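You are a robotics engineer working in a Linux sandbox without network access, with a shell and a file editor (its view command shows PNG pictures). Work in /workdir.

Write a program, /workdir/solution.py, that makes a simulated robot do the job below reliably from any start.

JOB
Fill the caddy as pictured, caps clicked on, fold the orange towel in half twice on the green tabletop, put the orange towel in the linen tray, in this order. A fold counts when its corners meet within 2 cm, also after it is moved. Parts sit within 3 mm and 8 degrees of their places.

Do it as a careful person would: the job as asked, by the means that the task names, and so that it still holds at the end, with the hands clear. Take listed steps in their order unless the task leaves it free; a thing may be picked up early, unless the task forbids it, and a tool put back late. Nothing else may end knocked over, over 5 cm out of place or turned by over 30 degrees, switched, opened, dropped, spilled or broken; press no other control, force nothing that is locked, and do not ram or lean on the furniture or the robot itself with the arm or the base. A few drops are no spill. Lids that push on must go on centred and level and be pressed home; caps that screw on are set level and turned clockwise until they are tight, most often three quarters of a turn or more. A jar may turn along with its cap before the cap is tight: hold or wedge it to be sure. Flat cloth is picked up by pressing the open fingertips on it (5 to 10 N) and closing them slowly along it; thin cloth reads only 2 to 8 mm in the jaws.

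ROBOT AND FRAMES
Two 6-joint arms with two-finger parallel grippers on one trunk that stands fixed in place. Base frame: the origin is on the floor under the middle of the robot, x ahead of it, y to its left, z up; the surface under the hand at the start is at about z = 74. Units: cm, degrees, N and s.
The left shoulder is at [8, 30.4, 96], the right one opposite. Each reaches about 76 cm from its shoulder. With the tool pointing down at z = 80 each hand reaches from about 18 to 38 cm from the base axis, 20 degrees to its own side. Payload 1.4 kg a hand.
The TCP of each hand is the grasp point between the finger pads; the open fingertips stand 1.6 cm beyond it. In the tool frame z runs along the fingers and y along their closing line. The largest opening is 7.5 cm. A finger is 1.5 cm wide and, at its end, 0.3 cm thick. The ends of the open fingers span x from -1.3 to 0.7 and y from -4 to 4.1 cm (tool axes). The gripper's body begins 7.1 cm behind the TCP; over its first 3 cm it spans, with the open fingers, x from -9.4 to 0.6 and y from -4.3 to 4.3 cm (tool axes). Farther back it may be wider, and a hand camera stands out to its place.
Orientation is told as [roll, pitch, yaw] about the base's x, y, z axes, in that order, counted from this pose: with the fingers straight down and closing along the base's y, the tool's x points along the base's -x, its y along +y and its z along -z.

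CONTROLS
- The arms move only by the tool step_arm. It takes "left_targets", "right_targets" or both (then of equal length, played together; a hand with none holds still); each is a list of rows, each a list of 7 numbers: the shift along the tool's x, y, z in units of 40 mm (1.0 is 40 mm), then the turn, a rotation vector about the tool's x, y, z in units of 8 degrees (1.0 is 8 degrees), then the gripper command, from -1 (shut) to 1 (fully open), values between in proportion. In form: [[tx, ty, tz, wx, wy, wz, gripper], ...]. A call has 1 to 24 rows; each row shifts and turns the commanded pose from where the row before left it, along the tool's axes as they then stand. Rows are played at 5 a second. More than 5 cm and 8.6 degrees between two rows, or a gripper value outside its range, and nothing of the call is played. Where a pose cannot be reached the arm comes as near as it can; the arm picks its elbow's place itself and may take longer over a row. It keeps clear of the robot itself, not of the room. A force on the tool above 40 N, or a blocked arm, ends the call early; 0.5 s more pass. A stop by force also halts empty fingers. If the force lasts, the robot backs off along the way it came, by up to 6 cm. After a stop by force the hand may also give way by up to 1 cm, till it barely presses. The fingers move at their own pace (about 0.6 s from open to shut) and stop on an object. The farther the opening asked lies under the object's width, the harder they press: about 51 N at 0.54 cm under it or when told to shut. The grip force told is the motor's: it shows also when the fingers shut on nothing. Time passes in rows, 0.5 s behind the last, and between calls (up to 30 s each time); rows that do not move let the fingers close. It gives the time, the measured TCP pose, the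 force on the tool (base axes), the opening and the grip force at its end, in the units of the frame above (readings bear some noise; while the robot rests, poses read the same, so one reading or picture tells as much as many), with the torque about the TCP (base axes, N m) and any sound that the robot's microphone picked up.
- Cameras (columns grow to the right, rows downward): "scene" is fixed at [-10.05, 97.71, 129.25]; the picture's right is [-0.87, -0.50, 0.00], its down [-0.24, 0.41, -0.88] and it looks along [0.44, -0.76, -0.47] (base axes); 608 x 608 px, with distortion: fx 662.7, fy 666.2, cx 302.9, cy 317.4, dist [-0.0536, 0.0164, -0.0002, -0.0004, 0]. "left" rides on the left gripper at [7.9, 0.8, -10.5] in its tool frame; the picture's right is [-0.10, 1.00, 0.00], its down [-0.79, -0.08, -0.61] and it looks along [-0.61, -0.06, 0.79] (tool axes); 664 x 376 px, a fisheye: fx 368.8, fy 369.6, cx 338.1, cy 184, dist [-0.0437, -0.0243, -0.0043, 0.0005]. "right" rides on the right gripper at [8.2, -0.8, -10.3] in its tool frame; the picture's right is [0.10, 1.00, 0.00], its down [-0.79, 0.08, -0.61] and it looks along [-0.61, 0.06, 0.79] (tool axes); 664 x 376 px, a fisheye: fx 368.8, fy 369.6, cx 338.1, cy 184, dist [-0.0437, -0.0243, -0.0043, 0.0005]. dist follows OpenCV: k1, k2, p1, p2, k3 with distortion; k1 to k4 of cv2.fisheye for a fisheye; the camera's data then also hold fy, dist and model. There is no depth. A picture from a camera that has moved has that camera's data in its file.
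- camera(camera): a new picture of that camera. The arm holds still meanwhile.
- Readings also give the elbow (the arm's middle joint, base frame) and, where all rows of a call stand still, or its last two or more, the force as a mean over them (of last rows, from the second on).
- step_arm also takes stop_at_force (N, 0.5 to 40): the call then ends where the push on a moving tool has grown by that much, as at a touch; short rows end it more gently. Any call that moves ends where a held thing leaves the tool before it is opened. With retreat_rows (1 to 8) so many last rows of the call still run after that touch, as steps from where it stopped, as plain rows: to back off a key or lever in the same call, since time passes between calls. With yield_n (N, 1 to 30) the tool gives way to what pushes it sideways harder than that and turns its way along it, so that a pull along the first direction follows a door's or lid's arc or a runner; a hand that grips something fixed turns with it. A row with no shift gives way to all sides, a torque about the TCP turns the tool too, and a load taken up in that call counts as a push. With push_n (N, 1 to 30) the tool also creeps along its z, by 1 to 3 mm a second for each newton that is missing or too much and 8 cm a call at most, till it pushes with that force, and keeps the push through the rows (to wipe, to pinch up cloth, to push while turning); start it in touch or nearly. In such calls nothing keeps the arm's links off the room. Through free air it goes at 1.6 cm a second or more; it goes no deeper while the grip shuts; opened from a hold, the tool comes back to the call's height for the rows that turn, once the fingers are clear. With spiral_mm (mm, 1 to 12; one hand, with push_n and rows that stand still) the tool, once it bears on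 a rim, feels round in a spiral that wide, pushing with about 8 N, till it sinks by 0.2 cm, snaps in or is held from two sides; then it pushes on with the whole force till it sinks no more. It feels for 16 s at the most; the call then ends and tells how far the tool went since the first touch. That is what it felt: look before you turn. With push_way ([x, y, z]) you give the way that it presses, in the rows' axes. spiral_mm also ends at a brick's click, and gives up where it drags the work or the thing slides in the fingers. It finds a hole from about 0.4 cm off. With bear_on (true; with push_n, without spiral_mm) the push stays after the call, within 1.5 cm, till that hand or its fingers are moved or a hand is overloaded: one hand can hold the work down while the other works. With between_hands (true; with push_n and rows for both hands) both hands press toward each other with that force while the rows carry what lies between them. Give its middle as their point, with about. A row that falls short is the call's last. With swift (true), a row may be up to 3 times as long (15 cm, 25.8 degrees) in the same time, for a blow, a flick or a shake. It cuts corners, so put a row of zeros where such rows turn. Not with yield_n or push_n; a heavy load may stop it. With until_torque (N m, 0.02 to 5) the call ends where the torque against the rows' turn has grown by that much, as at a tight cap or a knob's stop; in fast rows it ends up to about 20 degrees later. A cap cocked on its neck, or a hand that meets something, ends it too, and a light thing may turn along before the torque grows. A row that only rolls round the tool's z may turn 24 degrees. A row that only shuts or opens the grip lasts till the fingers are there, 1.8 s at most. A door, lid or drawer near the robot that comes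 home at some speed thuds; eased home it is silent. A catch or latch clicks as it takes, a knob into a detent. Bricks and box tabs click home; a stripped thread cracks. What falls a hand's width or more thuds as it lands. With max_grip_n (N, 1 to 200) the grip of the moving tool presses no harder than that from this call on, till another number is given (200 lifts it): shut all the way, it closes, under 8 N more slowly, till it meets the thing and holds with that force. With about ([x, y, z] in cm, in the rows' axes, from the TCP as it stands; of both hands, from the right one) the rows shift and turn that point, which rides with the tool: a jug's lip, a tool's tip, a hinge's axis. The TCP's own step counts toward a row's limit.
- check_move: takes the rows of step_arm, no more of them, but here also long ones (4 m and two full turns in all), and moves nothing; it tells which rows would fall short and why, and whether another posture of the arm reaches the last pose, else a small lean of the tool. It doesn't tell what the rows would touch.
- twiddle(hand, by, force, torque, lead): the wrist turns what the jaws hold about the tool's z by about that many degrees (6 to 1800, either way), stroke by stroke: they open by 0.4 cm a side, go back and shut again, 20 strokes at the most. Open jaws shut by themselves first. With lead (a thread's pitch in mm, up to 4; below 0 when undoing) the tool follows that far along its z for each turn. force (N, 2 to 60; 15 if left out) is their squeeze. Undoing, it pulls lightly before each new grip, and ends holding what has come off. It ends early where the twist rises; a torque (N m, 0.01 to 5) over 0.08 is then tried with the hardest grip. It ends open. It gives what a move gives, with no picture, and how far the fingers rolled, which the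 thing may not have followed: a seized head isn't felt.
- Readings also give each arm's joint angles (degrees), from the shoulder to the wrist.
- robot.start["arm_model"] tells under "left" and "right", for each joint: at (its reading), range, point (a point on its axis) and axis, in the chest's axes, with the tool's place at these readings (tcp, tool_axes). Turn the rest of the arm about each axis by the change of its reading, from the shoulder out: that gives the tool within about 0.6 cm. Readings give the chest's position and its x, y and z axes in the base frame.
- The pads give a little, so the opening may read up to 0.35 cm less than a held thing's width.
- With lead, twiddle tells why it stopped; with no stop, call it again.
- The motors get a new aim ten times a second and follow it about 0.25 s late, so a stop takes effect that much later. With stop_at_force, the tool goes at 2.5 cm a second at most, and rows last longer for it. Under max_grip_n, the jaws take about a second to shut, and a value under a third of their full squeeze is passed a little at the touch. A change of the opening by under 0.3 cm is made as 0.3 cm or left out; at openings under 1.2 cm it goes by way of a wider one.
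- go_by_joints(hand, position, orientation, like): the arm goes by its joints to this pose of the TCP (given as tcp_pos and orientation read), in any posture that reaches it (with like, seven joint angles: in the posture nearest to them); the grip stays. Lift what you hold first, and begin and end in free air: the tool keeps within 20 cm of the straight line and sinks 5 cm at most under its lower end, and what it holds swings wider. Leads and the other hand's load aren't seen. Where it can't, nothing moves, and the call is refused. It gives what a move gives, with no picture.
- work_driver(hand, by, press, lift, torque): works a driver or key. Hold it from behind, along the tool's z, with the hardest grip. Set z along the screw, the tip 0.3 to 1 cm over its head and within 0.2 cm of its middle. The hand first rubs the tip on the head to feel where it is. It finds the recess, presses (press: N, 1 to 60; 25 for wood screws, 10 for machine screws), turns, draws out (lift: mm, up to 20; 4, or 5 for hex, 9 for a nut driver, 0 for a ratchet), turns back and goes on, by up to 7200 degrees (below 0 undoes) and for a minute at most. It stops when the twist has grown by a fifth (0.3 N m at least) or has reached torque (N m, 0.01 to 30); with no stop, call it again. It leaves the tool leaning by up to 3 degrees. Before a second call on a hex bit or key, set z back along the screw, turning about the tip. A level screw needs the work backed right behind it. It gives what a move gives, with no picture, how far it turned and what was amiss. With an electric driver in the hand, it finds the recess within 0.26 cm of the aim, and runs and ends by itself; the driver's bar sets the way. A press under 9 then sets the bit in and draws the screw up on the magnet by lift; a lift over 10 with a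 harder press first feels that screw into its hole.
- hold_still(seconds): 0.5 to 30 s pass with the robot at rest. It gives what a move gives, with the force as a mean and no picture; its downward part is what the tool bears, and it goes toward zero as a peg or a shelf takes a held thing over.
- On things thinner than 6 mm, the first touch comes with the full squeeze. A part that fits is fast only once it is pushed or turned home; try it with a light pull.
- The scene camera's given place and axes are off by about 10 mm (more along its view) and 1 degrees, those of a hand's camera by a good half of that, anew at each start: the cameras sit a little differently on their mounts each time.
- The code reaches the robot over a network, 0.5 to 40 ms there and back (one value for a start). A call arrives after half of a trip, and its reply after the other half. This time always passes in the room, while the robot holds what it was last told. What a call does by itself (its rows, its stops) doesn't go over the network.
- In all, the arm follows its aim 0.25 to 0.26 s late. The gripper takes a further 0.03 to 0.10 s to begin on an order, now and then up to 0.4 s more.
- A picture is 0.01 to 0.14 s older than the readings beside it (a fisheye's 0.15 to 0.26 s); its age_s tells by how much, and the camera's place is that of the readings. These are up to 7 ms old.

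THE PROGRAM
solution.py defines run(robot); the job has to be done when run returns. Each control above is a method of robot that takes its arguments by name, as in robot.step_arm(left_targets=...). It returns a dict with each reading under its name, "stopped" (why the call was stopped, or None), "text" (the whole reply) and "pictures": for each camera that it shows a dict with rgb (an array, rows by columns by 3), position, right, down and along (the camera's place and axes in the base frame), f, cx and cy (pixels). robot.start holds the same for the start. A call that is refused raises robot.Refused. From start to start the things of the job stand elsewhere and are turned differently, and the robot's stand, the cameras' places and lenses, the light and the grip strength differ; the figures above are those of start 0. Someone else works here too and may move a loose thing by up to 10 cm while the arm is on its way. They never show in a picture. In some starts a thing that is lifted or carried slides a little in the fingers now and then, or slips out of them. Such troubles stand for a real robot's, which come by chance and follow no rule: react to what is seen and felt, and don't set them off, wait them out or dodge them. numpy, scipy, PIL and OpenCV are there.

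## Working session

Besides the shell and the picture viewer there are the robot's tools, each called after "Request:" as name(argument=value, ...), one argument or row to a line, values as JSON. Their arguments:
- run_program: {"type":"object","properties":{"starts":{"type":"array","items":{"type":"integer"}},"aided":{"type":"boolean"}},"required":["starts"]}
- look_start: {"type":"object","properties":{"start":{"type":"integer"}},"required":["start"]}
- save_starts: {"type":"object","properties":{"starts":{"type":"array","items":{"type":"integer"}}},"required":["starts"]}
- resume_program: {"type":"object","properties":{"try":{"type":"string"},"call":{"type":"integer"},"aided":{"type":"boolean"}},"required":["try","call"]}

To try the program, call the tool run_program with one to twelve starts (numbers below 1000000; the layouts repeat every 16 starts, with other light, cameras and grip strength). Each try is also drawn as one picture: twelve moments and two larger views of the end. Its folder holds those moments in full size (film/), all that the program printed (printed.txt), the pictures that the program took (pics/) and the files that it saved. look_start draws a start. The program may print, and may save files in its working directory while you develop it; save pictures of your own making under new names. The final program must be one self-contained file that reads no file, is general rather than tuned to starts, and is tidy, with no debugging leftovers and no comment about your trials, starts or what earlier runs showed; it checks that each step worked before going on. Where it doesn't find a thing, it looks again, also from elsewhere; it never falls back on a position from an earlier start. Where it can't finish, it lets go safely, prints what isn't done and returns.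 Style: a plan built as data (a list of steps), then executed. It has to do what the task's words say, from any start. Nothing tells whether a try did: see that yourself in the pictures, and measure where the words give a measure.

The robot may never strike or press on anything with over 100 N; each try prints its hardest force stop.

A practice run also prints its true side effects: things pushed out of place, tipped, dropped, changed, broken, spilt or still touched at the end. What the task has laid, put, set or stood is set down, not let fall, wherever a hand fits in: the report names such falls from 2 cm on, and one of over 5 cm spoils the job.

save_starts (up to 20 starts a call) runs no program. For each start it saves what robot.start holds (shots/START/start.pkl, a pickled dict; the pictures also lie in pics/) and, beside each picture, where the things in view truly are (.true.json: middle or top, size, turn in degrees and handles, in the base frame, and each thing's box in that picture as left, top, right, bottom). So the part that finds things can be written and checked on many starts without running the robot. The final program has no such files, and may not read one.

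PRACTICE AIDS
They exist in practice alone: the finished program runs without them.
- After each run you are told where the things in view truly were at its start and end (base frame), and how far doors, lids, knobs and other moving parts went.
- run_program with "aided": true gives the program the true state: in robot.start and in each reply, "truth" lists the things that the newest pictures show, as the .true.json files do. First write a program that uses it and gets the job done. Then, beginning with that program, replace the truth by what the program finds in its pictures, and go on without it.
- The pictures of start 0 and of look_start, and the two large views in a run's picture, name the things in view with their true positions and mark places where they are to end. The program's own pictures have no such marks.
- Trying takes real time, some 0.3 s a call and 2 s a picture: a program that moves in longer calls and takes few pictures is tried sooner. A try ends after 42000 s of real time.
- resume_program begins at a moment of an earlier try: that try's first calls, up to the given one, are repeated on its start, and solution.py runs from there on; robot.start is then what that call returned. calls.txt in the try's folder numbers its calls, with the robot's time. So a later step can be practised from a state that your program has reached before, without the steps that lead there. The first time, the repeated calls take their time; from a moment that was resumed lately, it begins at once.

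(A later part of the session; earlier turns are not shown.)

```bash
cd /workdir && cat src/30_vision.py src/35_things.py
```

```text
# ---------------------------------------------------------------- pictures

OTHER, TABLE, BLUE, GREEN, PINK, ORANGE, YELLOW, WOOD, PALE, GREY, DARK, UNSEEN = range(12)


class View:
    """A picture with its lens, its pose in the base frame and a colour label for each pixel."""

    def __init__(self, picture):
        self.rgb = np.asarray(picture["rgb"], np.float32)
        self.height, self.width = self.rgb.shape[:2]
        self.focal = vec(picture["f"], picture["fy"])
        self.centre = vec(picture["cx"], picture["cy"])
        self.dist = np.array(picture["dist"], float)
        self.fisheye = picture["model"] == "fisheye"
        self.pose = camera_pose(picture)
        self.labels = self.label_colours()

    def label_colours(self):
        """Colours are judged against the tabletop's, which takes out exposure and colour cast."""
        level = np.log(cv2.GaussianBlur(self.rgb, (0, 0), 0.7) + 8)
        red, blue, bright = level[..., 0] - level[..., 1], level[..., 2] - level[..., 1], level.max(axis=2)
        table = (red < -0.07) & (red > -0.45) & (blue < -0.03) & (blue > -0.45) & (bright > 4.2)
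        usual = (-0.16, -0.21, 5.0)
        if table.sum() > 4000:
            usual = [np.median(channel[table]) for channel in (red, blue, bright)]
        red, blue, bright = red - usual[0], blue - usual[1], bright - usual[2]
        shade = np.minimum(bright, 0)
        labels = np.full(red.shape, OTHER, np.uint8)
        neutral = (red > 0.08) & (red < 0.42) & (blue > -0.16) & (blue < 0.42)
        labels[neutral] = GREY
        labels[neutral & (bright > -0.3)] = PALE
        labels[(bright < -0.55) & (red > -0.05) & (red < 0.5) & (blue > -0.25)] = DARK
        labels[(red < 0.085) & (blue < 0.13) & (blue > -0.6)] = TABLE
        labels[(red > 0.15) & (blue < -0.2)] = WOOD
        labels[(bright < -1.05) | ((bright < -0.7) & (red > 0.085))] = DARK
        labels[(red > 0.1) & (red < 0.62) & (blue < -0.6 + 0.3 * shade)] = YELLOW
        labels[(red > 0.56 - 0.15 * shade) & (blue < 0.08)] = ORANGE
        labels[(red > 0.42 - 0.1 * shade) & (blue > 0.13)] = PINK
        labels[(red < 0.1) & (blue - 0.25 * red > 0.42)] = BLUE
        labels[(red < -0.1) & (blue < -0.1) & (red + blue < -0.42 + 0.65 * shade)] = GREEN
        self.creamy = bright - 3 * blue
        return labels

    @property
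    def eye(self):
        return self.pose[:3, 3]

    def project(self, points):
        """Pixels of base-frame points; those behind or far beside the camera land outside the picture."""
        local = (np.asarray(points, float) - self.eye) @ self.pose[:3, :3]
        radius = np.maximum(np.hypot(local[..., 0], local[..., 1]), 1e-9)
        angle = np.arctan2(radius, local[..., 2])
        k = self.dist
        if self.fisheye:
            a = angle * angle
            spread = np.where(angle < 1.15, angle * (1 + a * (k[0] + a * (k[1] + a * (k[2] + a * k[3])))), 2 * angle)
        else:
            a = np.tan(np.minimum(angle, 1.0)) ** 2
            spread = np.sqrt(a) * (1 + a * (k[0] + a * k[1]))
        return self.centre + self.focal * local[..., :2] * (spread / radius)[..., None]

    def rays(self, pixels):
        flat = (np.asarray(pixels, float) - self.centre) / self.focal
        spread = np.maximum(np.linalg.norm(flat, axis=-1), 1e-9)
        k, guess = self.dist, spread
        for _ in range(12):
            a = guess * guess
            grown = 1 + a * (k[0] + a * (k[1] + (a * (k[2] + a * k[3]) if self.fisheye else 0)))
            guess = np.minimum(spread / grown, 1.25)
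        angle = guess if self.fisheye else np.arctan(guess)
        local = np.concatenate([flat * (np.sin(angle) / spread)[..., None], np.cos(angle)[..., None]], axis=-1)
        return local @ self.pose[:3, :3].T

    def on_level(self, pixels, z):
        rays = self.rays(pixels)
        return self.eye + rays * ((z - self.eye[2]) / np.minimum(rays[..., 2], -1e-3))[..., None]

    def inside(self, pixels, border=0):
        u, v = pixels[..., 0], pixels[..., 1]
        within_lens = np.linalg.norm((pixels - self.centre) / self.focal, axis=-1) < 0.93
        return (u >= border) & (v >= border) & (u <= self.width - 1 - border) & (v <= self.height - 1 - border) & within_lens

    def labels_at(self, pixels):
        u = np.clip(np.rint(pixels[..., 0]), 0, self.width - 1).astype(int)
        v = np.clip(np.rint(pixels[..., 1]), 0, self.height - 1).astype(int)
        return np.where(self.inside(pixels), self.labels[v, u], UNSEEN)

    def cover(self, shape, T, grow=0):
        """The pixels that a shape takes up."""
        mask = np.zeros((self.height, self.width), np.uint8)
        for piece in shape:
            pixels = self.project(apply(T, piece.points))
            if self.inside(pixels, -30).any():
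                cv2.fillConvexPoly(mask, cv2.convexHull(np.rint(pixels).astype(np.int32)), 1)
        kernel = np.ones((2 * abs(grow) + 1,) * 2, np.uint8)
        return (cv2.dilate if grow > 0 else cv2.erode)(mask, kernel) > 0

    def facing(self, solids):
        """The pixels whose rays meet large solids that stand in the base frame."""
        grid = np.stack(np.meshgrid(np.arange(2, self.width, 4), np.arange(2, self.height, 4)), axis=-1)
        met = np.any([np.isfinite(solid.entry(self.eye, self.rays(grid).reshape(-1, 3))) for solid in solids], axis=0)
        return cv2.resize(met.reshape(grid.shape[:2]).astype(np.uint8), (self.width, self.height)) > 0

    def showing(self, colours, labels=None):
        return (colours >> (self.labels if labels is None else labels).astype(int)) & 1 > 0

    def sample(self, image, pixels):
        pixels = pixels.astype(np.float32)
        return cv2.remap(image, pixels[..., 0], pixels[..., 1], cv2.INTER_LINEAR, borderMode=cv2.BORDER_REPLICATE)

    def find_edges(self, pixels, normals, colours, reach, against_dark):
        """Along each normal, how far off the nearest place lies where the wanted colour ends (nan: none)."""
        offsets = np.arange(-reach - 4, reach + 4.01, 0.5)
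        lines = pixels[:, None] + offsets[None, :, None] * normals[:, None]
        labels = self.labels_at(lines)
        own = self.showing(colours[:, None], labels).astype(int)
        unknown = (labels == UNSEEN) | ((labels == DARK) & (own == 0) & (not against_dark))
        middle = np.arange(8, len(offsets) - 8)
        before = sum(own[:, middle - k] for k in (0, 1, 3, 5))
        after = sum(own[:, middle + k] | unknown[:, middle + k] for k in (3, 5, 7))
        ends = (before == 4) & (own[:, middle + 1] == 0) & (after == 0)
        nearest = middle[np.argmin(np.where(ends, np.abs(offsets[middle]), 1e3), axis=1)]
        window = np.arange(-6, 7)
        profile = self.sample(self.rgb, lines)[np.arange(len(pixels))[:, None], nearest[:, None] + window]
        change = profile[:, -2:].mean(axis=1) - profile[:, :2].mean(axis=1)
        slope = np.einsum("nkc,nc->nk", profile[:, 2:] - profile[:, :-2], unit(change))
        weight = np.maximum(slope - 0.4 * slope.max(axis=1, keepdims=True), 0)
        found = offsets[nearest] + 0.5 * (weight @ window[1:-1]) / np.maximum(weight.sum(axis=1), 1e-6)
        found[~ends.any(axis=1) | (np.linalg.norm(change, axis=1) < 12)] = np.nan
        return found, ~unknown[:, len(offsets) // 2 + np.arange(-6, 7, 3)].any(axis=1)


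# ---------------------------------------------------------------- shapes and their outlines

class Piece:
    """A convex solid whose outline shows in the given colours."""

    def __init__(self, corners, colours, spacing=0.3, is_round=False):
        self.corners, self.is_round = np.asarray(corners, float), is_round
        self.low, self.high = self.corners.min(axis=0), self.corners.max(axis=0)
        self.colours = sum(1 << colour for colour in colours)
        hull = ConvexHull(self.corners)
        self.planes = np.unique(hull.equations.round(6), axis=0)
        self.middle = self.corners.mean(axis=0)
        self.radius = np.linalg.norm(self.corners - self.middle, axis=1).max()
        rows = []
        for face, (triangle, neighbours) in enumerate(zip(hull.simplices, hull.neighbors)):
            for k, other in enumerate(neighbours):
                first, second = hull.equations[face, :3], hull.equations[other, :3]
                if other > face and first @ second < 0.9999:
                    a, b = self.corners[np.delete(triangle, k)]
                    count = max(1, round(norm(b - a) / spacing))
                    rows += [(a + (b - a) * (i + 0.5) / count, unit(b - a), first, second) for i in range(count)]
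        self.points, self.tangents, self.first, self.second = np.array(rows).transpose(1, 0, 2)

    def painted(self, *colours):
        piece = copy.copy(self)
        piece.colours = sum(1 << colour for colour in colours)
        return piece

    def moved(self, shift):
        piece = copy.copy(self)
        for name in ("corners", "points", "middle", "low", "high"):
            setattr(piece, name, getattr(self, name) + shift)
        piece.planes = np.column_stack([self.planes[:, :3], self.planes[:, 3] - self.planes[:, :3] @ shift])
        return piece

    def entry(self, eye, rays):
        """Distance at which each ray enters the solid (inf: it misses), in the solid's frame."""
        gap = -(self.planes[:, :3] @ eye + self.planes[:, 3])
        rate = rays @ self.planes[:, :3].T
        reach = gap / np.where(np.abs(rate) < 1e-9, 1e-9, rate)
        enter = np.where(rate < 0, reach, -np.inf).max(axis=1)
        leave = np.where(rate >= 0, reach, np.inf).min(axis=1)
        return np.where((enter < leave) & (leave > 0), enter, np.inf)

    def gap(self, points):
        """Distance of points from the upright column that holds the solid (below 0: inside)."""
        aside, half = np.abs(points - (self.low + self.high) / 2)[:, :2], (self.high - self.low)[:2] / 2
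        over = np.linalg.norm(aside, axis=1, keepdims=True) - half[0] if self.is_round else aside - half
        over = np.column_stack([over, points[:, 2] - self.high[2]])
        return np.linalg.norm(np.maximum(over, 0), axis=1) + np.minimum(over.max(axis=1), 0)


def turned(profile, colours, at=(0, 0), sides=36):
    """A solid of revolution from (radius, height) pairs."""
    angles = np.arange(sides) * 2 * np.pi / sides
    corners = [(at[0] + r * math.cos(a), at[1] + r * math.sin(a), z) for r, z in profile for a in angles]
    return Piece(corners, colours, is_round=True)


def block(size, low, colours, at=(0, 0), rounding=0.0, spacing=0.3):
    signs = np.array([(x, y, z) for x in (-1, 1) for y in (-1, 1) for z in (-1, 1)], float)
    bulge = unit(np.array([(x, y, z) for x in range(3) for y in range(3) for z in range(3) if max(x, y, z) == 2], float))
    corners = (np.array(size) / 2 - rounding + rounding * (bulge if rounding else bulge[:1]))[None] * signs[:, None]
    return Piece(corners.reshape(-1, 3) + (at[0], at[1], low + size[2] / 2), colours, spacing)


def outline(view, shape, T, others=(), whole=False):
    """The visible outline of a shape at pose T: points, their pixels, outward normals and colours."""
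    eye = apply(inverse(T), view.eye)
    solids = [(piece, T) for piece in shape] + [(piece, place) for pieces, place in others for piece in pieces]
    found = []
    for piece in shape:
        if not piece.colours:
            continue
        sight = piece.points - eye
        rim = (np.einsum("ij,ij->i", piece.first, sight) < 0) != (np.einsum("ij,ij->i", piece.second, sight) < 0)
        out = unit(np.cross(piece.tangents[rim], sight[rim]))
        out *= np.sign(np.einsum("ij,ij->i", out, (piece.first + piece.second)[rim]))[:, None]
        points, out, along = apply(T, piece.points[rim]), out @ T[:3, :3].T, piece.tangents[rim] @ T[:3, :3].T
        depth = np.linalg.norm(points - view.eye, axis=1)
        rays = unit(points + out * (2.0 * depth / view.focal[0])[:, None] - view.eye)
        clear = np.ones(len(points), bool)
        for solid, place in solids:
            to_middle = apply(place, solid.middle) - view.eye
            near = np.linalg.norm(np.cross(rays, to_middle), axis=1) < solid.radius
            if solid is not piece and near.any():
                hit = solid.entry(apply(inverse(place), view.eye), rays[near] @ place[:3, :3])
                clear[near] &= np.isinf(hit) if solid.colours & piece.colours or not solid.colours else hit > depth[near] - 0.4
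        found.append((points[clear], out[clear], along[clear], np.full(clear.sum(), piece.colours)))
    points, out, along, colours = (np.concatenate(column) for column in zip(*found))
    pixels = view.project(points)
    normals = unit(view.project(points + 0.01 * along) - pixels)[:, ::-1] * (1, -1)
    normals *= np.sign(np.einsum("ij,ij->i", normals, view.project(points + 0.01 * out) - pixels))[:, None]
    shown = view.inside(pixels, 3) | whole
    return points[shown], pixels[shown], normals[shown], colours[shown]


class Fit:
    """A shape's pose as a picture shows it, with how much of the outline bears it out."""

    def __init__(self, T, information=None, matched=0, share=0.0):
        self.pose, self.matched, self.share = T, matched, share
        self.information = np.zeros((6, 6)) if information is None else information

    def good(self, matched=20, share=0.55):
        return self.matched >= matched and self.share >= share


def stiffness(shift, turn):
    """The weight of a prior from its spreads: cm along, and degrees about, the base's axes."""
    return np.diag(1 / np.r_[np.broadcast_to(shift, 3), np.radians(np.broadcast_to(turn, 3))] ** 2)


def fit_outline(view, shape, start, prior, others=(), reach=12, against_dark=False, centre=None):
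    """Move a shape from its start pose until its outline lies on the picture's colour edges."""
    T, centre = start, start if centre is None else centre
    fit = Fit(start)
    for span in [reach, reach] + [s for s in (24, 12, 6, 6) if s < reach] + [3, 3]:
        points, pixels, normals, colours = outline(view, shape, T, others)
        if len(points) < 6:
            return Fit(start)
        off, visible = view.find_edges(pixels, normals, colours, span, against_dark)
        seen = np.isfinite(off)
        if seen.sum() < 6:
            return Fit(start)
        points, pixels, normals, off = points[seen], pixels[seen], normals[seen], off[seen]
        rate = np.stack([np.einsum("ij,ij->i", view.project(points + 0.01 * axis) - pixels, normals) for axis in np.eye(3)], 1) / 0.01
        J = np.hstack([rate, np.cross(points - T[:3, 3], rate)])
        step, pull = np.zeros(6), prior @ difference(centre, T)
        for width in (span / 2, span / 3, span / 5, span / 5):
            weight = 1 / (1 + ((off - J @ step) / width) ** 2) ** 2 / max(width, 0.8) ** 2
            information = J.T @ (J * weight[:, None])
            step = np.linalg.solve(information + prior, J.T @ (weight * off) + pull)
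        T = nudged(T, step)
        matched = int((np.abs(off - J @ step) < 1.3).sum())
        fit = Fit(T, information, matched, matched / max(matched, visible.sum(), 1))
    return fit


def on_table(x, y, yaw=0.0):
    return pose((x, y, TABLE_Z), turn_z(yaw))


def search(view, shape, centre, reach, yaws, slack=0.3):
    """Places on the table, as x, y and yaw, where the picture shows a shape's outline, best first."""
    axis = np.arange(-reach, reach + 0.01, 1.3 * slack)
    grid = np.stack(np.meshgrid(axis + centre[0], axis + centre[1], [TABLE_Z]), axis=-1).reshape(-1, 3)
    key = shape[-1]
    away = cv2.distanceTransform((~view.showing(key.colours)).astype(np.uint8), cv2.DIST_L2, 3)
    pixels, scales = view.project(grid + key.middle), view.focal[0] / np.linalg.norm(grid - view.eye, axis=1)
    near = view.sample(away, pixels.reshape(len(axis), -1, 2)).ravel() < 0.35 * key.radius * scales
    seeds = near & view.inside(pixels) & (scales > 5)
    grid, scales = grid[seeds], scales[seeds]
    cells = np.unique(grid[:, :2] // 6, axis=0, return_inverse=True)[1].ravel()
    found = []
    for cell in np.unique(cells):
        places, scale = grid[cells == cell], scales[cells == cell].mean()
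        middle = places.mean(axis=0)
        for yaw in yaws:
            points, _, normals, colours = outline(view, shape, pose(middle, turn_z(yaw)), whole=True)
            some = slice(None, None, 1 + len(points) // 48)
            pixels = view.project(points[some] + (places - middle)[:, None])
            inner, outer = (view.labels_at(pixels + sign * max(slack * scale, 2.0) * normals[some]) for sign in (-1, 1))
            seen = (inner != UNSEEN) & (outer != UNSEEN)
            borne = seen & view.showing(colours[some], inner) & ~view.showing(colours[some], outer)
            scores = borne.sum(axis=1) / np.maximum(seen.sum(axis=1), 0.7 * seen.shape[1] + 1e-6)
            found.append((scores.max(), vec(*places[scores.argmax(), :2], yaw)))
    best = []
    for score, spot in sorted(found, key=lambda entry: -entry[0]):
        if score > 0.42 and all(norm((spot - other)[:2]) > 1.5 for other in best):
            best.append(spot)
    return best[:4]
# ---------------------------------------------------------------- the things of the job

WHITE = (PALE, GREY)
METAL = (PALE, GREY, DARK, WOOD, OTHER, YELLOW)
FLOOR = 0.8
COLOURS = {"blue": BLUE, "green": GREEN, "pink": PINK}
RINGS = {"blue": (3.3, 7.19), "green": (3.3, 0.98), "pink": (3.3, -5.23)}
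MUG_RING, SOAP_DISH, BRUSH_DISH, SLOT = (-3.0, 7.77), (-3.17, 1.63), (-3.17, -5.06), (3.23, -9.7)
COLLAR = 9.04


def bottle_shape(colour):
    return [turned([(1.85, 0), (1.89, 0.05), (1.89, 3.3)], [colour]),
            turned([(1.92, 3.3), (1.92, 7.08)], WHITE),
            turned([(1.89, 7.08), (1.89, 7.71), (1.31, 8.48)], [colour]),
            turned([(1.34, 8.8), (1.34, COLLAR)], [colour]),
            turned([(0.89, 8.48), (0.89, 10.04), (0.76, 10.2)], [colour])]


def cap_shape(colour):
    return [turned([(1.35, 0), (1.35, 1.87), (1.23, 2.0)], [colour])]


def ring_shape(colour, at=(0, 0)):
    return [turned([(2.365, FLOOR), (2.365, 3.37)], [colour], at)]


def disc(radius, thickness, colours):
    """A coin about its middle, its faces looking along y."""
    angles = np.arange(24) * np.pi / 12
    return Piece([(radius * math.sin(a), y, radius * math.cos(a)) for a in angles
                  for y in (-thickness / 2, thickness / 2)], colours, 0.15)


@functools.lru_cache(maxsize=64)
def finger_shape(width):
    """Both fingers in the tool's frame."""
    shape = []
    for side in (1, -1):
        def level(z, front, back, thickness):
            return [(front, side * width / 2, z), (front, side * (width / 2 + thickness), z),
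                    (back, side * width / 2, z), (back, side * (width / 2 + 0.15), z)]

        tip, knee, root = level(1.65, 0.47, -0.71, 0.28), level(-0.62, 0.45, -2.49, 0.69), level(-3, 0.45, -3.93, 1.61)
        shape += [Piece(tip + knee, [DARK, GREY], 0.15), Piece(knee + root, [DARK, GREY], 0.15),
                  Piece(level(-2.9, 0.55, -4.03, 1.7) + level(-7, 1, -9, 3), [])]
    return shape


MUG = [turned([(2.15, 0), (2.47, 6.95), (2.42, 7.0)], [YELLOW])]
SOAP = [block((3.4, 5.0, 2.17), 0, WHITE, rounding=0.51)]
BRISTLES = (2.2, 6.1, 1.35)
BRUSH = [block(BRISTLES, 1.15, []), block((2.4, 6.4, 1.2), 0, METAL + (ORANGE,), rounding=0.3)]
ROUGH_BRUSH = [block((2.3, 6.2, 2.4), 0, METAL + (ORANGE,), rounding=0.3), block((1, 1, 0.5), 0.3, (WOOD, YELLOW))]
HOLDER = [block((2.7, 0.9, 2.4), 0.4, []), block((4.0, 3.0, 0.02), 0.38, METAL)]
ROUGH_HOLDER = [block((4.0, 3.0, 0.02), 0.38, METAL), block((1.5, 0.1, 1.5), 1.2, (YELLOW, WOOD))]
COIN = [disc(1.3, 0.22, (YELLOW, WOOD, OTHER))]
CADDY = [block((12.37, 21.6, 0.585), FLOOR - 0.585, WHITE, rounding=0.29),
         turned([(2.65, FLOOR), (2.65, 2.37)], WHITE, MUG_RING),
         block((4.15, 5.7, 0.87), FLOOR, WHITE, SOAP_DISH),
         block((3.15, 7.15, 0.87), FLOOR, WHITE, BRUSH_DISH),
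         block((3.45, 1.0, 1.22), FLOOR, WHITE, SLOT)]
CADDY += [ring_shape(COLOURS[name], at)[0] for name, at in RINGS.items()]
TRAY = [Piece([(x * (14 + r * math.cos(a)), y * (9 + r * math.sin(a)), z) for r, z in ((1.35, 0), (1.5, 4.4))
               for a in np.radians(range(0, 91, 22)) for x in (1, -1) for y in (1, -1)], [BLUE], 0.5)]
FURNITURE = [block((40, 90, 11), TABLE_Z, [], (-4.5, 0)), turned([(6, 85), (6, 104)], [], (7, 30.4)),
             turned([(6, 85), (6, 104)], [], (7, -30.4))]


class Thing:
    """Something to be found. It lies at a spot on the table, or rides on a holder: a hand or another thing."""

    def __init__(self, name, shape, period=0, rough=None):
        self.name, self.shape, self.rough, self.period = name, shape, rough or shape, period
        self.spot, self.index, self.placed = None, None, False
        self.holder, self.offset, self.seated, self.hints = None, None, False, []
        self.height, self.large = max(piece.high[2] for piece in shape), shape[0].radius > 10
        self.colours = functools.reduce(lambda a, b: a | b, [piece.colours for piece in shape + self.rough])

    @property
    def found(self):
        return self.holder.found if isinstance(self.holder, Thing) else self.placed

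    def pose(self):
        return on_table(*self.spot) if self.holder is None else self.holder.pose() @ self.offset

    def put_on(self, holder, offset, seated=False):
        self.holder, self.offset, self.seated, self.placed, self.hints = holder, offset, seated, True, []

    def lose(self):
        self.holder, self.offset, self.seated, self.placed = None, None, False, False


def job_things():
    things = [Thing("caddy", CADDY, 360)]
    things += [Thing(f"{name} bottle", bottle_shape(colour)) for name, colour in COLOURS.items()]
    things += [Thing("mug", MUG)]
    things += [Thing(f"{name} cap", cap_shape(colour)) for name, colour in COLOURS.items()]
    things += [Thing("soap", SOAP, 180), Thing("brush", BRUSH, 180, ROUGH_BRUSH),
               Thing("coin holder", HOLDER, 180, ROUGH_HOLDER), Thing("coin", COIN, 180), Thing("tray", TRAY, 180)]
    things[-2].put_on(things[-3], pose((0, 0, 1.75)))
    return {thing.name: thing for thing in things}
```

```bash
cd /workdir && cat src/40_scene.py src/50_reach.py
```

```text
# ---------------------------------------------------------------- where things are

class Scene:
    """A Kalman filter over both arms' errors and the spots of the things on the table."""

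    def __init__(self, rig):
        self.rig, self.things = rig, job_things()
        self.caddy, self.tray = self.things["caddy"], self.things["tray"]
        size = len(Arm.ERRORS)
        self.mean = np.r_[Arm.ERRORS, Arm.ERRORS, np.zeros(3 * len(self.things))]
        self.cov = np.diag(np.r_[Arm.SPREADS, Arm.SPREADS, np.ones(3 * len(self.things))] ** 2)
        for i, arm in enumerate(rig.arms):
            arm.index, arm.errors = np.arange(size) + i * size, self.mean[i * size:(i + 1) * size]
        for i, thing in enumerate(self.things.values()):
            first = 2 * size + 3 * i
            thing.index, thing.spot = np.arange(3) + first, self.mean[first:first + 3]

    def look(self, arm):
        """A new picture from a hand's camera, with that hand's fingers masked."""
        view = View(self.rig.robot.camera(camera=arm.name)["pictures"][arm.name])
        local, kept = arm.index[15:], math.exp(-arm.travelled / 45)
        self.mean[local] *= kept
        self.cov[local] *= kept
        self.cov[:, local] *= kept
        self.cov[local, local] += (1 - kept ** 2) * Arm.SPREADS[15:] ** 2
        view.arm, view.pose, arm.travelled = arm, arm.camera(), 0.0
        fingers = finger_shape(round(max(arm.width, 0.0), 2))
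        if arm.width > 3 and not self.held_by(arm):
            self.measure_fingers(view, fingers)
        robot = view.cover(fingers, arm.pose(), 5) | view.facing(FURNITURE[:1])
        view.labels[robot & view.showing(1 << DARK | 1 << GREY)] = UNSEEN
        view.labels[view.cover(fingers, arm.pose(), 1)] = UNSEEN
        return view

    def held_by(self, arm):
        return [thing for thing in self.things.values() if thing.holder is arm]

    def rates(self, view, where, index):
        """How the pose at which something appears in a picture changes with the state."""
        H, seen = np.zeros((6, len(self.mean))), where()
        for i in np.r_[view.arm.index, index].astype(int):
            self.mean[i] += 0.01
            H[:, i] = difference(view.pose @ inverse(view.arm.camera()) @ where(), seen) / 0.01
            self.mean[i] -= 0.01
        return H

    def correct(self, view, H, spread, step, information):
        """Take in a fitted pose, which lies a step from the expected one."""
        prior = np.linalg.inv(spread)
        gain = self.cov @ H.T @ prior
        self.mean += gain @ step
        self.cov -= gain @ (spread - np.linalg.inv(prior + information)) @ gain.T
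        view.pose = view.arm.camera()

    def measure_fingers(self, view, fingers):
        tool, H = view.arm.pose(), self.rates(view, view.arm.pose, [])
        spread = H @ self.cov @ H.T + np.linalg.inv(stiffness(0.12, 0.5))
        reach = 40 if spread[0, 0] > 0.1 else 10
        fit = fit_outline(view, fingers, tool, np.linalg.inv(spread), reach=reach, against_dark=True)
        if fit.good(35, 0.5):
            self.correct(view, H, spread, difference(fit.pose, tool), fit.information)

    def spread_of(self, view, thing):
        """The rates of a thing's apparent pose, and its covariance."""
        base = thing
        while isinstance(base.holder, Thing):
            base = base.holder
        H = self.rates(view, thing.pose, base.index)
        sight, size = thing.pose()[:3, 3] - view.eye, 2 * max(piece.radius for piece in thing.shape)
        noise = np.linalg.inv(stiffness(0.03, 0.25 + 5 / size) if base is thing else stiffness(0.15, 2.5))
        noise[:3, :3] += np.outer(sight, sight) * (0.004 + 0.001 * norm(sight) / size) ** 2
        return H, H @ self.cov @ H.T + noise

    def around(self, view, thing):
        """The other things that may hide a part of this one."""
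        middle = apply(thing.pose(), (0, 0, thing.height / 2))
        reach = max(piece.radius for piece in thing.shape) + 7
        return [(other.shape, other.pose()) for other in self.things.values() if other.found and other is not thing
                and norm(cross(other.pose()[:3, 3] - middle, unit(middle - view.eye))) < reach + 8 * other.large]

    def forget(self, thing, spot, shift=3.0, turn=15.0):
        """Start a thing's spot afresh."""
        thing.spot[:] = spot
        self.cov[thing.index] = self.cov[:, thing.index] = 0
        self.cov[thing.index, thing.index] = vec(shift, shift, turn) ** 2

    def measure(self, view, thing, start=None, share=0.6):
        """Fit a thing's outline from where it is expected, or from another start. Returns the fit, if it is sound."""
        expected = thing.pose()
        if not view.inside(view.project(apply(expected, (0, 0, thing.height / 2))), -25 - 20 * thing.height - 200 * thing.large):
            return None
        H, spread = self.spread_of(view, thing)
        prior, others = np.linalg.inv(spread), self.around(view, thing)
        fit = fit_outline(view, thing.shape, expected if start is None else start, prior, others,
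                          reach=10, centre=expected)
        step = difference(fit.pose, expected)
        inner = view.cover(thing.shape, fit.pose, -2) & (view.labels != UNSEEN)
        for shape, place in others:
            if norm(place[:3, 3] - view.eye) < norm(expected[:3, 3] - view.eye) + 4 and shape is not CADDY:
                inner &= ~view.cover(shape, place)
        filled = view.showing(thing.colours)[inner].sum() / max(inner.sum(), 1)
        enough = 0.4 * len(outline(view, thing.shape, fit.pose, others, whole=True)[0])
        surprise = step @ prior @ step
        glimpsed = start is None and thing.found and fit.good(30, 0.75) and surprise < 20
        if not (glimpsed or fit.good(max(12, min(enough, 110)), share)) or filled < 0.7 or surprise > 40:
            return None
        self.correct(view, H, spread, step, fit.information)
        return fit

    def find(self, view, thing, roam=0.0):
        """Look for a loose thing where it is expected, then round about. One that was moved gets a new spot."""
        doubt = 0.0
        if thing.found:
            doubt = math.sqrt(np.trace(self.spread_of(view, thing)[1][:2, :2]))
            if doubt < 1.2 and self.measure(view, thing, share=0.7):
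                return True
            centre, reach = thing.spot.copy(), max(roam, 1.5 + 3 * doubt)
        else:
            centre, reach = view.on_level(view.centre, TABLE_Z), 45.0
        old = self.mean.copy(), self.cov.copy()
        spots = self.candidates(view, thing, centre, reach)
        if doubt > 1.2 and thing.large:
            spots += sorted(centre + lattice((-6, 6), (-6, 6), (0, 0), 1.5), key=lambda spot: norm(spot - centre))
        for spot in spots:
            spot[2] = thing.spot[2] + wrap(spot[2] - thing.spot[2], thing.period or 1e-6)
            if thing.found and self.measure(view, thing, on_table(*spot)):
                return True
        for spot in spots if not thing.found or (roam and doubt < 1.2) else []:
            self.forget(thing, spot)
            if self.measure(view, thing, share=0.68):
                thing.put_on(None, None)
                return True
            self.mean[:], self.cov = old[0], old[1].copy()
        thing.hints += [] if thing.found else spots[:2]
        return False

    def in_plain_sight(self, view, thing):
        """Whether nearly all of a thing would show in a picture."""
        points = np.vstack([piece.corners[::5] for piece in thing.shape])
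        eye_level = norm(thing.pose()[:3, 3] - view.eye)
        mask = view.labels == UNSEEN
        for shape, place in self.around(view, thing):
            if norm(place[:3, 3] - view.eye) < eye_level + 3 and shape is not CADDY:
                mask = mask | view.cover(shape, place)
        pixels = view.project(apply(thing.pose(), points))
        hidden = view.sample(mask.astype(np.float32), pixels[None]).ravel() > 0
        return eye_level < 48 and (view.inside(pixels, 4) & ~hidden).mean() > 0.9

    def candidates(self, view, thing, centre, reach):
        if thing is self.tray:
            return search(view, TRAY, centre, reach, np.arange(-90, 90, 8), 0.9)
        if thing is not self.caddy:
            yaws = np.arange(0, thing.period or 1, 10)
            return [spot for spot in search(view, thing.rough, centre, reach, yaws) if self.may_lie_at(spot)]
        rings = [(vec(*RINGS[name]), spot[:2]) for name, colour in COLOURS.items()
                 for spot in search(view, ring_shape(colour), centre, reach + 8, [0], 0.4)]
        pairs = []
        for (a, seen_a), (b, seen_b) in itertools.combinations(rings, 2):
            if norm(a - b) > 1 and abs(norm(seen_a - seen_b) / norm(a - b) - 1) < 0.17:
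                yaw = bearing(seen_a - seen_b) - bearing(a - b)
                pairs.append((-norm(a - b), vec(*((seen_a + seen_b) / 2 - turn_z(yaw)[:2, :2] @ (a + b) / 2), yaw)))
        return [spot for _, spot in sorted(pairs, key=lambda pair: pair[0])][:5]

    def may_lie_at(self, spot):
        """Loose things lie between the robot and the picture board, whose drawings are not to be taken for them."""
        x, y, _ = apply(inverse(self.caddy.pose()), (*spot[:2], TABLE_Z))
        return self.caddy.found and spot[0] > 12 and -34 < x < 8.5 and -50 < y < 30

    def update(self, view, wanted=None):
        """Find or refresh the loose things in a picture: the large ones, then with those masked the small ones."""
        seen, things = set(), list(self.things.values())
        for group in [things[:5]] + [[thing] for thing in things[5:]]:
            for thing in group:
                if thing.holder is None and thing.name != "coin" and (thing is not self.tray or view.arm is self.rig.right):
                    due = thing.found and self.in_plain_sight(view, thing)
                    if self.find(view, thing, 14.0 if due or thing is wanted else 0.0):
                        seen.add(thing)
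                    elif due and self.shows_table(view, thing):
                        thing.lose()
                elif thing.seated and thing.name.endswith("bottle") and self.measure(view, thing, share=0.7):
                    seen.add(thing)
            for thing in group:
                if thing.found:
                    self.mask(view, thing)
        return seen

    def mask(self, view, thing):
        """Blank a thing out of a picture, but for what stands before it."""
        T, own = thing.pose(), np.zeros(view.labels.shape, bool)
        for colours in {piece.colours for piece in thing.shape}:
            own |= view.cover([piece for piece in thing.shape if piece.colours == colours], T, 2) & view.showing(colours or thing.colours)
        for shape, place in self.around(view, thing):
            if norm(place[:3, 3] - view.eye) < norm(T[:3, 3] - view.eye) + 6 * (thing is self.caddy) and shape is not CADDY:
                own &= ~view.cover(shape, place, 3)
        view.labels[own] = UNSEEN

    def glance(self):
        """Take hints of where missing things may be from the room's camera."""
        view = View(self.rig.robot.camera(camera="scene")["pictures"]["scene"])
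        for thing in self.things.values():
            if thing.found:
                self.mask(view, thing)
        for thing in self.things.values():
            if not thing.found and thing.holder is None and thing is not self.tray:
                thing.hints += self.candidates(view, thing, vec(40, 25), 45.0)[:2]

    def shows_table(self, view, thing):
        """Whether there is bare table where a thing should surely be."""
        sure = np.trace(self.spread_of(view, thing)[1][:2, :2]) < 0.5
        return sure and (view.labels[view.cover(thing.shape, thing.pose())] == TABLE).mean() > 0.7

    def refit(self, view, thing, about, prior):
        """The pose of a thing that may be off the table, fitted about one of its points, or None."""
        others, expected = self.around(view, thing), thing.pose()
        if thing.name == "soap":
            view = copy.copy(view)
            white = view.cover(CADDY, self.caddy.pose(), 3) & view.showing(self.things["soap"].colours)
            beside = white & ~view.cover(thing.shape, expected, 10)
            if beside.sum() > 300:
                plain = white & (cv2.blur(view.creamy, (3, 3)) < np.median(view.creamy[beside]) + 0.2)
                view.labels = np.where(plain, OTHER, view.labels)
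            others = [([piece.painted(OTHER) for piece in shape] if shape is CADDY else shape, T) for shape, T in others]
        shape = [piece.moved(-about) for piece in thing.shape]
        if thing.name == "brush":
            shape[1] = shape[1].painted(WOOD, YELLOW, ORANGE, OTHER)
        for reach in (12, 30):
            fit = fit_outline(view, shape, expected @ pose(about), prior, others, reach=reach)
            if fit.good(12, 0.55):
                return fit.pose @ pose(-about)
        return None

    def measure_held(self, view, thing):
        """Refit how a thing sits in the fingers. Returns whether it showed."""
        tool = view.arm.pose()
        axes = np.kron(np.eye(2), tool[:3, :3])
        prior = axes @ stiffness((0.3, 0.1, 0.3), (1.5, 4, 0.7 if thing.period else 2)) @ axes.T
        seen = self.refit(view, thing, apply(inverse(thing.offset), PAD), prior)
        if seen is not None:
            thing.offset = inverse(tool) @ seen
        return seen is not None

    def measure_seated(self, view, thing):
        """Refit how a thing sits on another. Returns whether it showed."""
        if thing.name == "brush":
            wood = view.showing(1 << WOOD | 1 << YELLOW | 1 << ORANGE)
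            inside, around = (wood & view.cover(thing.shape[1:], thing.pose(), grow) for grow in (3, 25))
            return inside.sum() > max(150, 0.9 * around.sum())
        seen = self.refit(view, thing, vec(0, 0, thing.height / 2), stiffness(0.25, 5))
        if seen is not None:
            thing.offset = inverse(thing.holder.pose()) @ seen
        return seen is not None
# ---------------------------------------------------------------- room for the hand

CRUISE = 90.0


@functools.lru_cache(maxsize=32)
def finger_points(opening):
    points = []
    for z in np.arange(1.65, -6.5, -0.8):
        back = np.interp(-z, (-1.65, 0.62, 2.9, 4.9, 5.6), (-0.75, -2.55, -4.7, -7.7, -9.6))
        thickness = np.interp(-z, (-1.65, 0.62, 3.0, 6.0), (0.3, 0.7, 1.6, 2.4))
        for x in np.linspace(back, 0.55, 2 + int(0.55 - back)):
            outer = opening / 2 + np.interp(x, (back, 0.55), (0.3 + 0.25 * thickness, thickness))
            points += [(x, side * y, z) for side in (1, -1) for y in (opening / 2, outer)]
    return np.array(points)


def clearance(scene, T, opening, between=()):
    """How near the hand at T comes to anything but the table. The fingers may touch what is between them."""
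    body = apply(T, HAND_BODY)
    points = np.vstack([body, apply(T, finger_points(round(opening, 1)))])
    gaps = [from_trunk(points) - 0.5, body[:, 2].min() - TABLE_Z - 0.8]
    if scene.caddy.found:
        local = apply(inverse(scene.caddy.pose()), points)
        gaps.append((0.8 * (7.5 + 0.73 * local[:, 2] - local[:, 0])).min())
    for thing in scene.things.values():
        if thing.found and not isinstance(thing.holder, Arm):
            local = apply(inverse(thing.pose()), body if thing in between else points)
            local = local[np.linalg.norm(local, axis=1) < 18]
            low = 2.1 if thing is scene.caddy else 0.0
            gaps += [piece.gap(local).min() for piece in thing.shape if len(local) and piece.high[2] > low]
    return min(gaps)


def facing(arm, point):
    """The hand's most natural yaw at a point."""
    return float(np.clip(0.6 * bearing(point - arm.kin.points[0]), -45, 45))


def in_line_of_sight(scene, eye, point):
    """Whether neither the robot nor a tall thing stands between an eye and a point."""
    rays = unit(point + np.array([(0, 0, 0), (0, 0, TABLE_Z - point[2])]) - eye)
    solids = [(piece, np.eye(4)) for piece in FURNITURE]
    solids += [(piece, thing.pose()) for thing in scene.things.values() if thing.found and thing.height > 5
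               and not isinstance(thing.holder, Arm) and norm((thing.pose()[:3, 3] - point)[:2]) > 2 for piece in thing.shape[:3]]
    return all(piece.entry(apply(inverse(T), eye), rays @ T[:3, :3]).min() > norm(point - eye) for piece, T in solids)


def vantage(scene, arm, point, height, pitch=-5.0, yaw=None):
    """A free pose, with the TCP at a height, from which the hand's camera has a point well in view."""
    yaw = facing(arm, point) if yaw is None else yaw
    choices = itertools.product((0, 15, -15, 30, -30, 50, -50, 75, -75, 100, -100), (0, 10, -10, -20, 20), (25, 18, 32), (0, 4))
    hidden = []
    for turn, lean, angle, rise in sorted(choices, key=lambda c: abs(c[0]) + 1.5 * abs(c[1]) + 2 * abs(c[2] - 25) + 6 * c[3]):
        R = tool_axes(0, pitch + lean, yaw + turn)
        eye, ray = R @ arm.mount[:3, 3], R @ vec(-math.sin(math.radians(angle)), 0, math.cos(math.radians(angle)))
        if ray[2] < -0.3:
            T = pose(point - eye - ray * (point[2] - eye[2] - height - rise) / ray[2], R)
            clear = in_line_of_sight(scene, T[:3, 3] + eye, point)
            if (clear or not hidden) and clearance(scene, T, WIDEST) > 1.5 and arm.reaches(T):
                if clear:
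                    return T
                hidden.append(T)
    if not hidden:
        raise Trouble(f"the {arm.name} hand finds no place to look at {point.round()} from")
    return hidden[0]


# A grip: the height of the point taken on the thing, that point in the tool's frame, the jaws' width for each
# turn of the hand against the thing (None: any turn), the squeeze, the room beside the fingers, the best pitch.
Grip = namedtuple("Grip", "height point widths force room pitch")

# A hold: the hand's poses in the frames of the thing and of its seat, and the jaws' width on it and before.
Hold = namedtuple("Hold", "pick place width opening gaps cost")


def comfort(gap):
    return float(np.interp(gap, (-1, 0, 0.5, 1.5), (-6, -2, -0.4, 0)))


def choose_hold(scene, arm, thing, grip, base, seat, ways_in, shunned=()):
    """How to take a thing and seat it upright, with the most room for the hand at both ends.

    ways_in are the poses, in the seat's frame, that the thing passes on its way there.
    """
    thin, lying = thing.name == "coin", thing.pose()
    between = (thing, thing.holder, None if base is scene.caddy else base)

    def best(at, turn, roll, pitch, opening, tried=()):
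        ranked, upright = [], bearing(at[:3, 0])
        for yaw in range(-120, 121, 10) if turn is None else [wrap(upright + turn)]:
            R = tool_axes(roll, pitch, yaw)
            T = pose(apply(at, (0, 0, grip.height)) - R @ grip.point, R)
            gap = clearance(scene, T, opening, between)
            repeats = sum(math.degrees(norm(rotvec(R @ other.T))) < 14 for other in tried)
            hidden = at is lying and not in_line_of_sight(scene, apply(T, arm.mount[:3, 3]) + 3 * UP, at[:3, 3] + UP)
            cost = abs(wrap(yaw - facing(arm, at[:3, 3]))) / 150 + 0.8 * repeats + 0.5 * hidden - comfort(gap)
            ranked.append((cost, gap, T))
        for cost, gap, T in sorted(ranked, key=lambda entry: entry[0]):
            passed = [shifted(T, 5 * UP)] if at is lying else [at @ way @ inverse(at) @ T for way in ways_in]
            if gap > -0.6 and arm.reaches(T, *passed, margin=3.0):
                least = min(gap, clearance(scene, passed[-1], opening, between))
                return cost + comfort(gap) - comfort(least), least, inverse(at) @ T
        return math.inf, None, None

    def cheapest(entries):
        return min(entries, key=lambda entry: entry[0])

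    def taken(turns, width, roll, pitches):
        entries = []
        for room, turn, pitch in itertools.product((grip.room, 0.55 * grip.room), turns, pitches):
            opening = min(WIDEST, width + 2 * room)
            cost, gap, T = best(lying, turn, roll, pitch, opening, shunned)
            entries.append((cost + 0.6 * (grip.room - room) + abs(pitch - grip.pitch) / 120, gap, T, opening))
        return cheapest(entries)

    options, pitches = [], range(30, -51, -5)
    any_way = taken((0, 180), grip.widths[0], 0, pitches) if thin else None
    for (turn, width), pitch in itertools.product(grip.widths.items(), pitches):
        turns = [None] if turn is None else [turn, turn + 180]
        for roll in range(-12, 13, 3) if thin else (0, 8, -8) if turn else (0,):
            cost, gap, place = cheapest(best(seat, way, roll, pitch, width + 0.5) for way in turns)
            if place is not None:
                pick = any_way or taken(turns, width, roll, [pitch])
                cost += pick[0] + abs(pitch - grip.pitch) / 120 + abs(roll) / 30 + 0.3 * bool(turn)
                options.append((cost, Hold(pick[2], place, width, pick[3], (pick[1], gap), cost)))
    cost, hold = min(options, key=lambda entry: entry[0], default=(math.inf, None))
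    return hold if cost < math.inf else None


def free_spots(scene, thing):
    """Places on the table that are easy to reach, the clearest first."""
    others = np.array([other.pose()[:3, 3] for other in scene.things.values() if other.found and other is not thing])
    others = np.vstack([others, apply(scene.caddy.pose(), lattice((-6, 6), (-11, 11), (0, 0), 4))])
    spots = lattice((30, 42), (10, 50), (TABLE_Z, TABLE_Z), 2.0)
    room = np.linalg.norm((spots[:, None] - others)[..., :2], axis=2).min(axis=1)
    worth = np.minimum(room, 11) - 0.1 * np.linalg.norm(spots - thing.pose()[:3, 3], axis=1)
    return [spots[i] for i in np.argsort(-worth) if scene.may_lie_at(spots[i] + (-3, 3, 0))]
```

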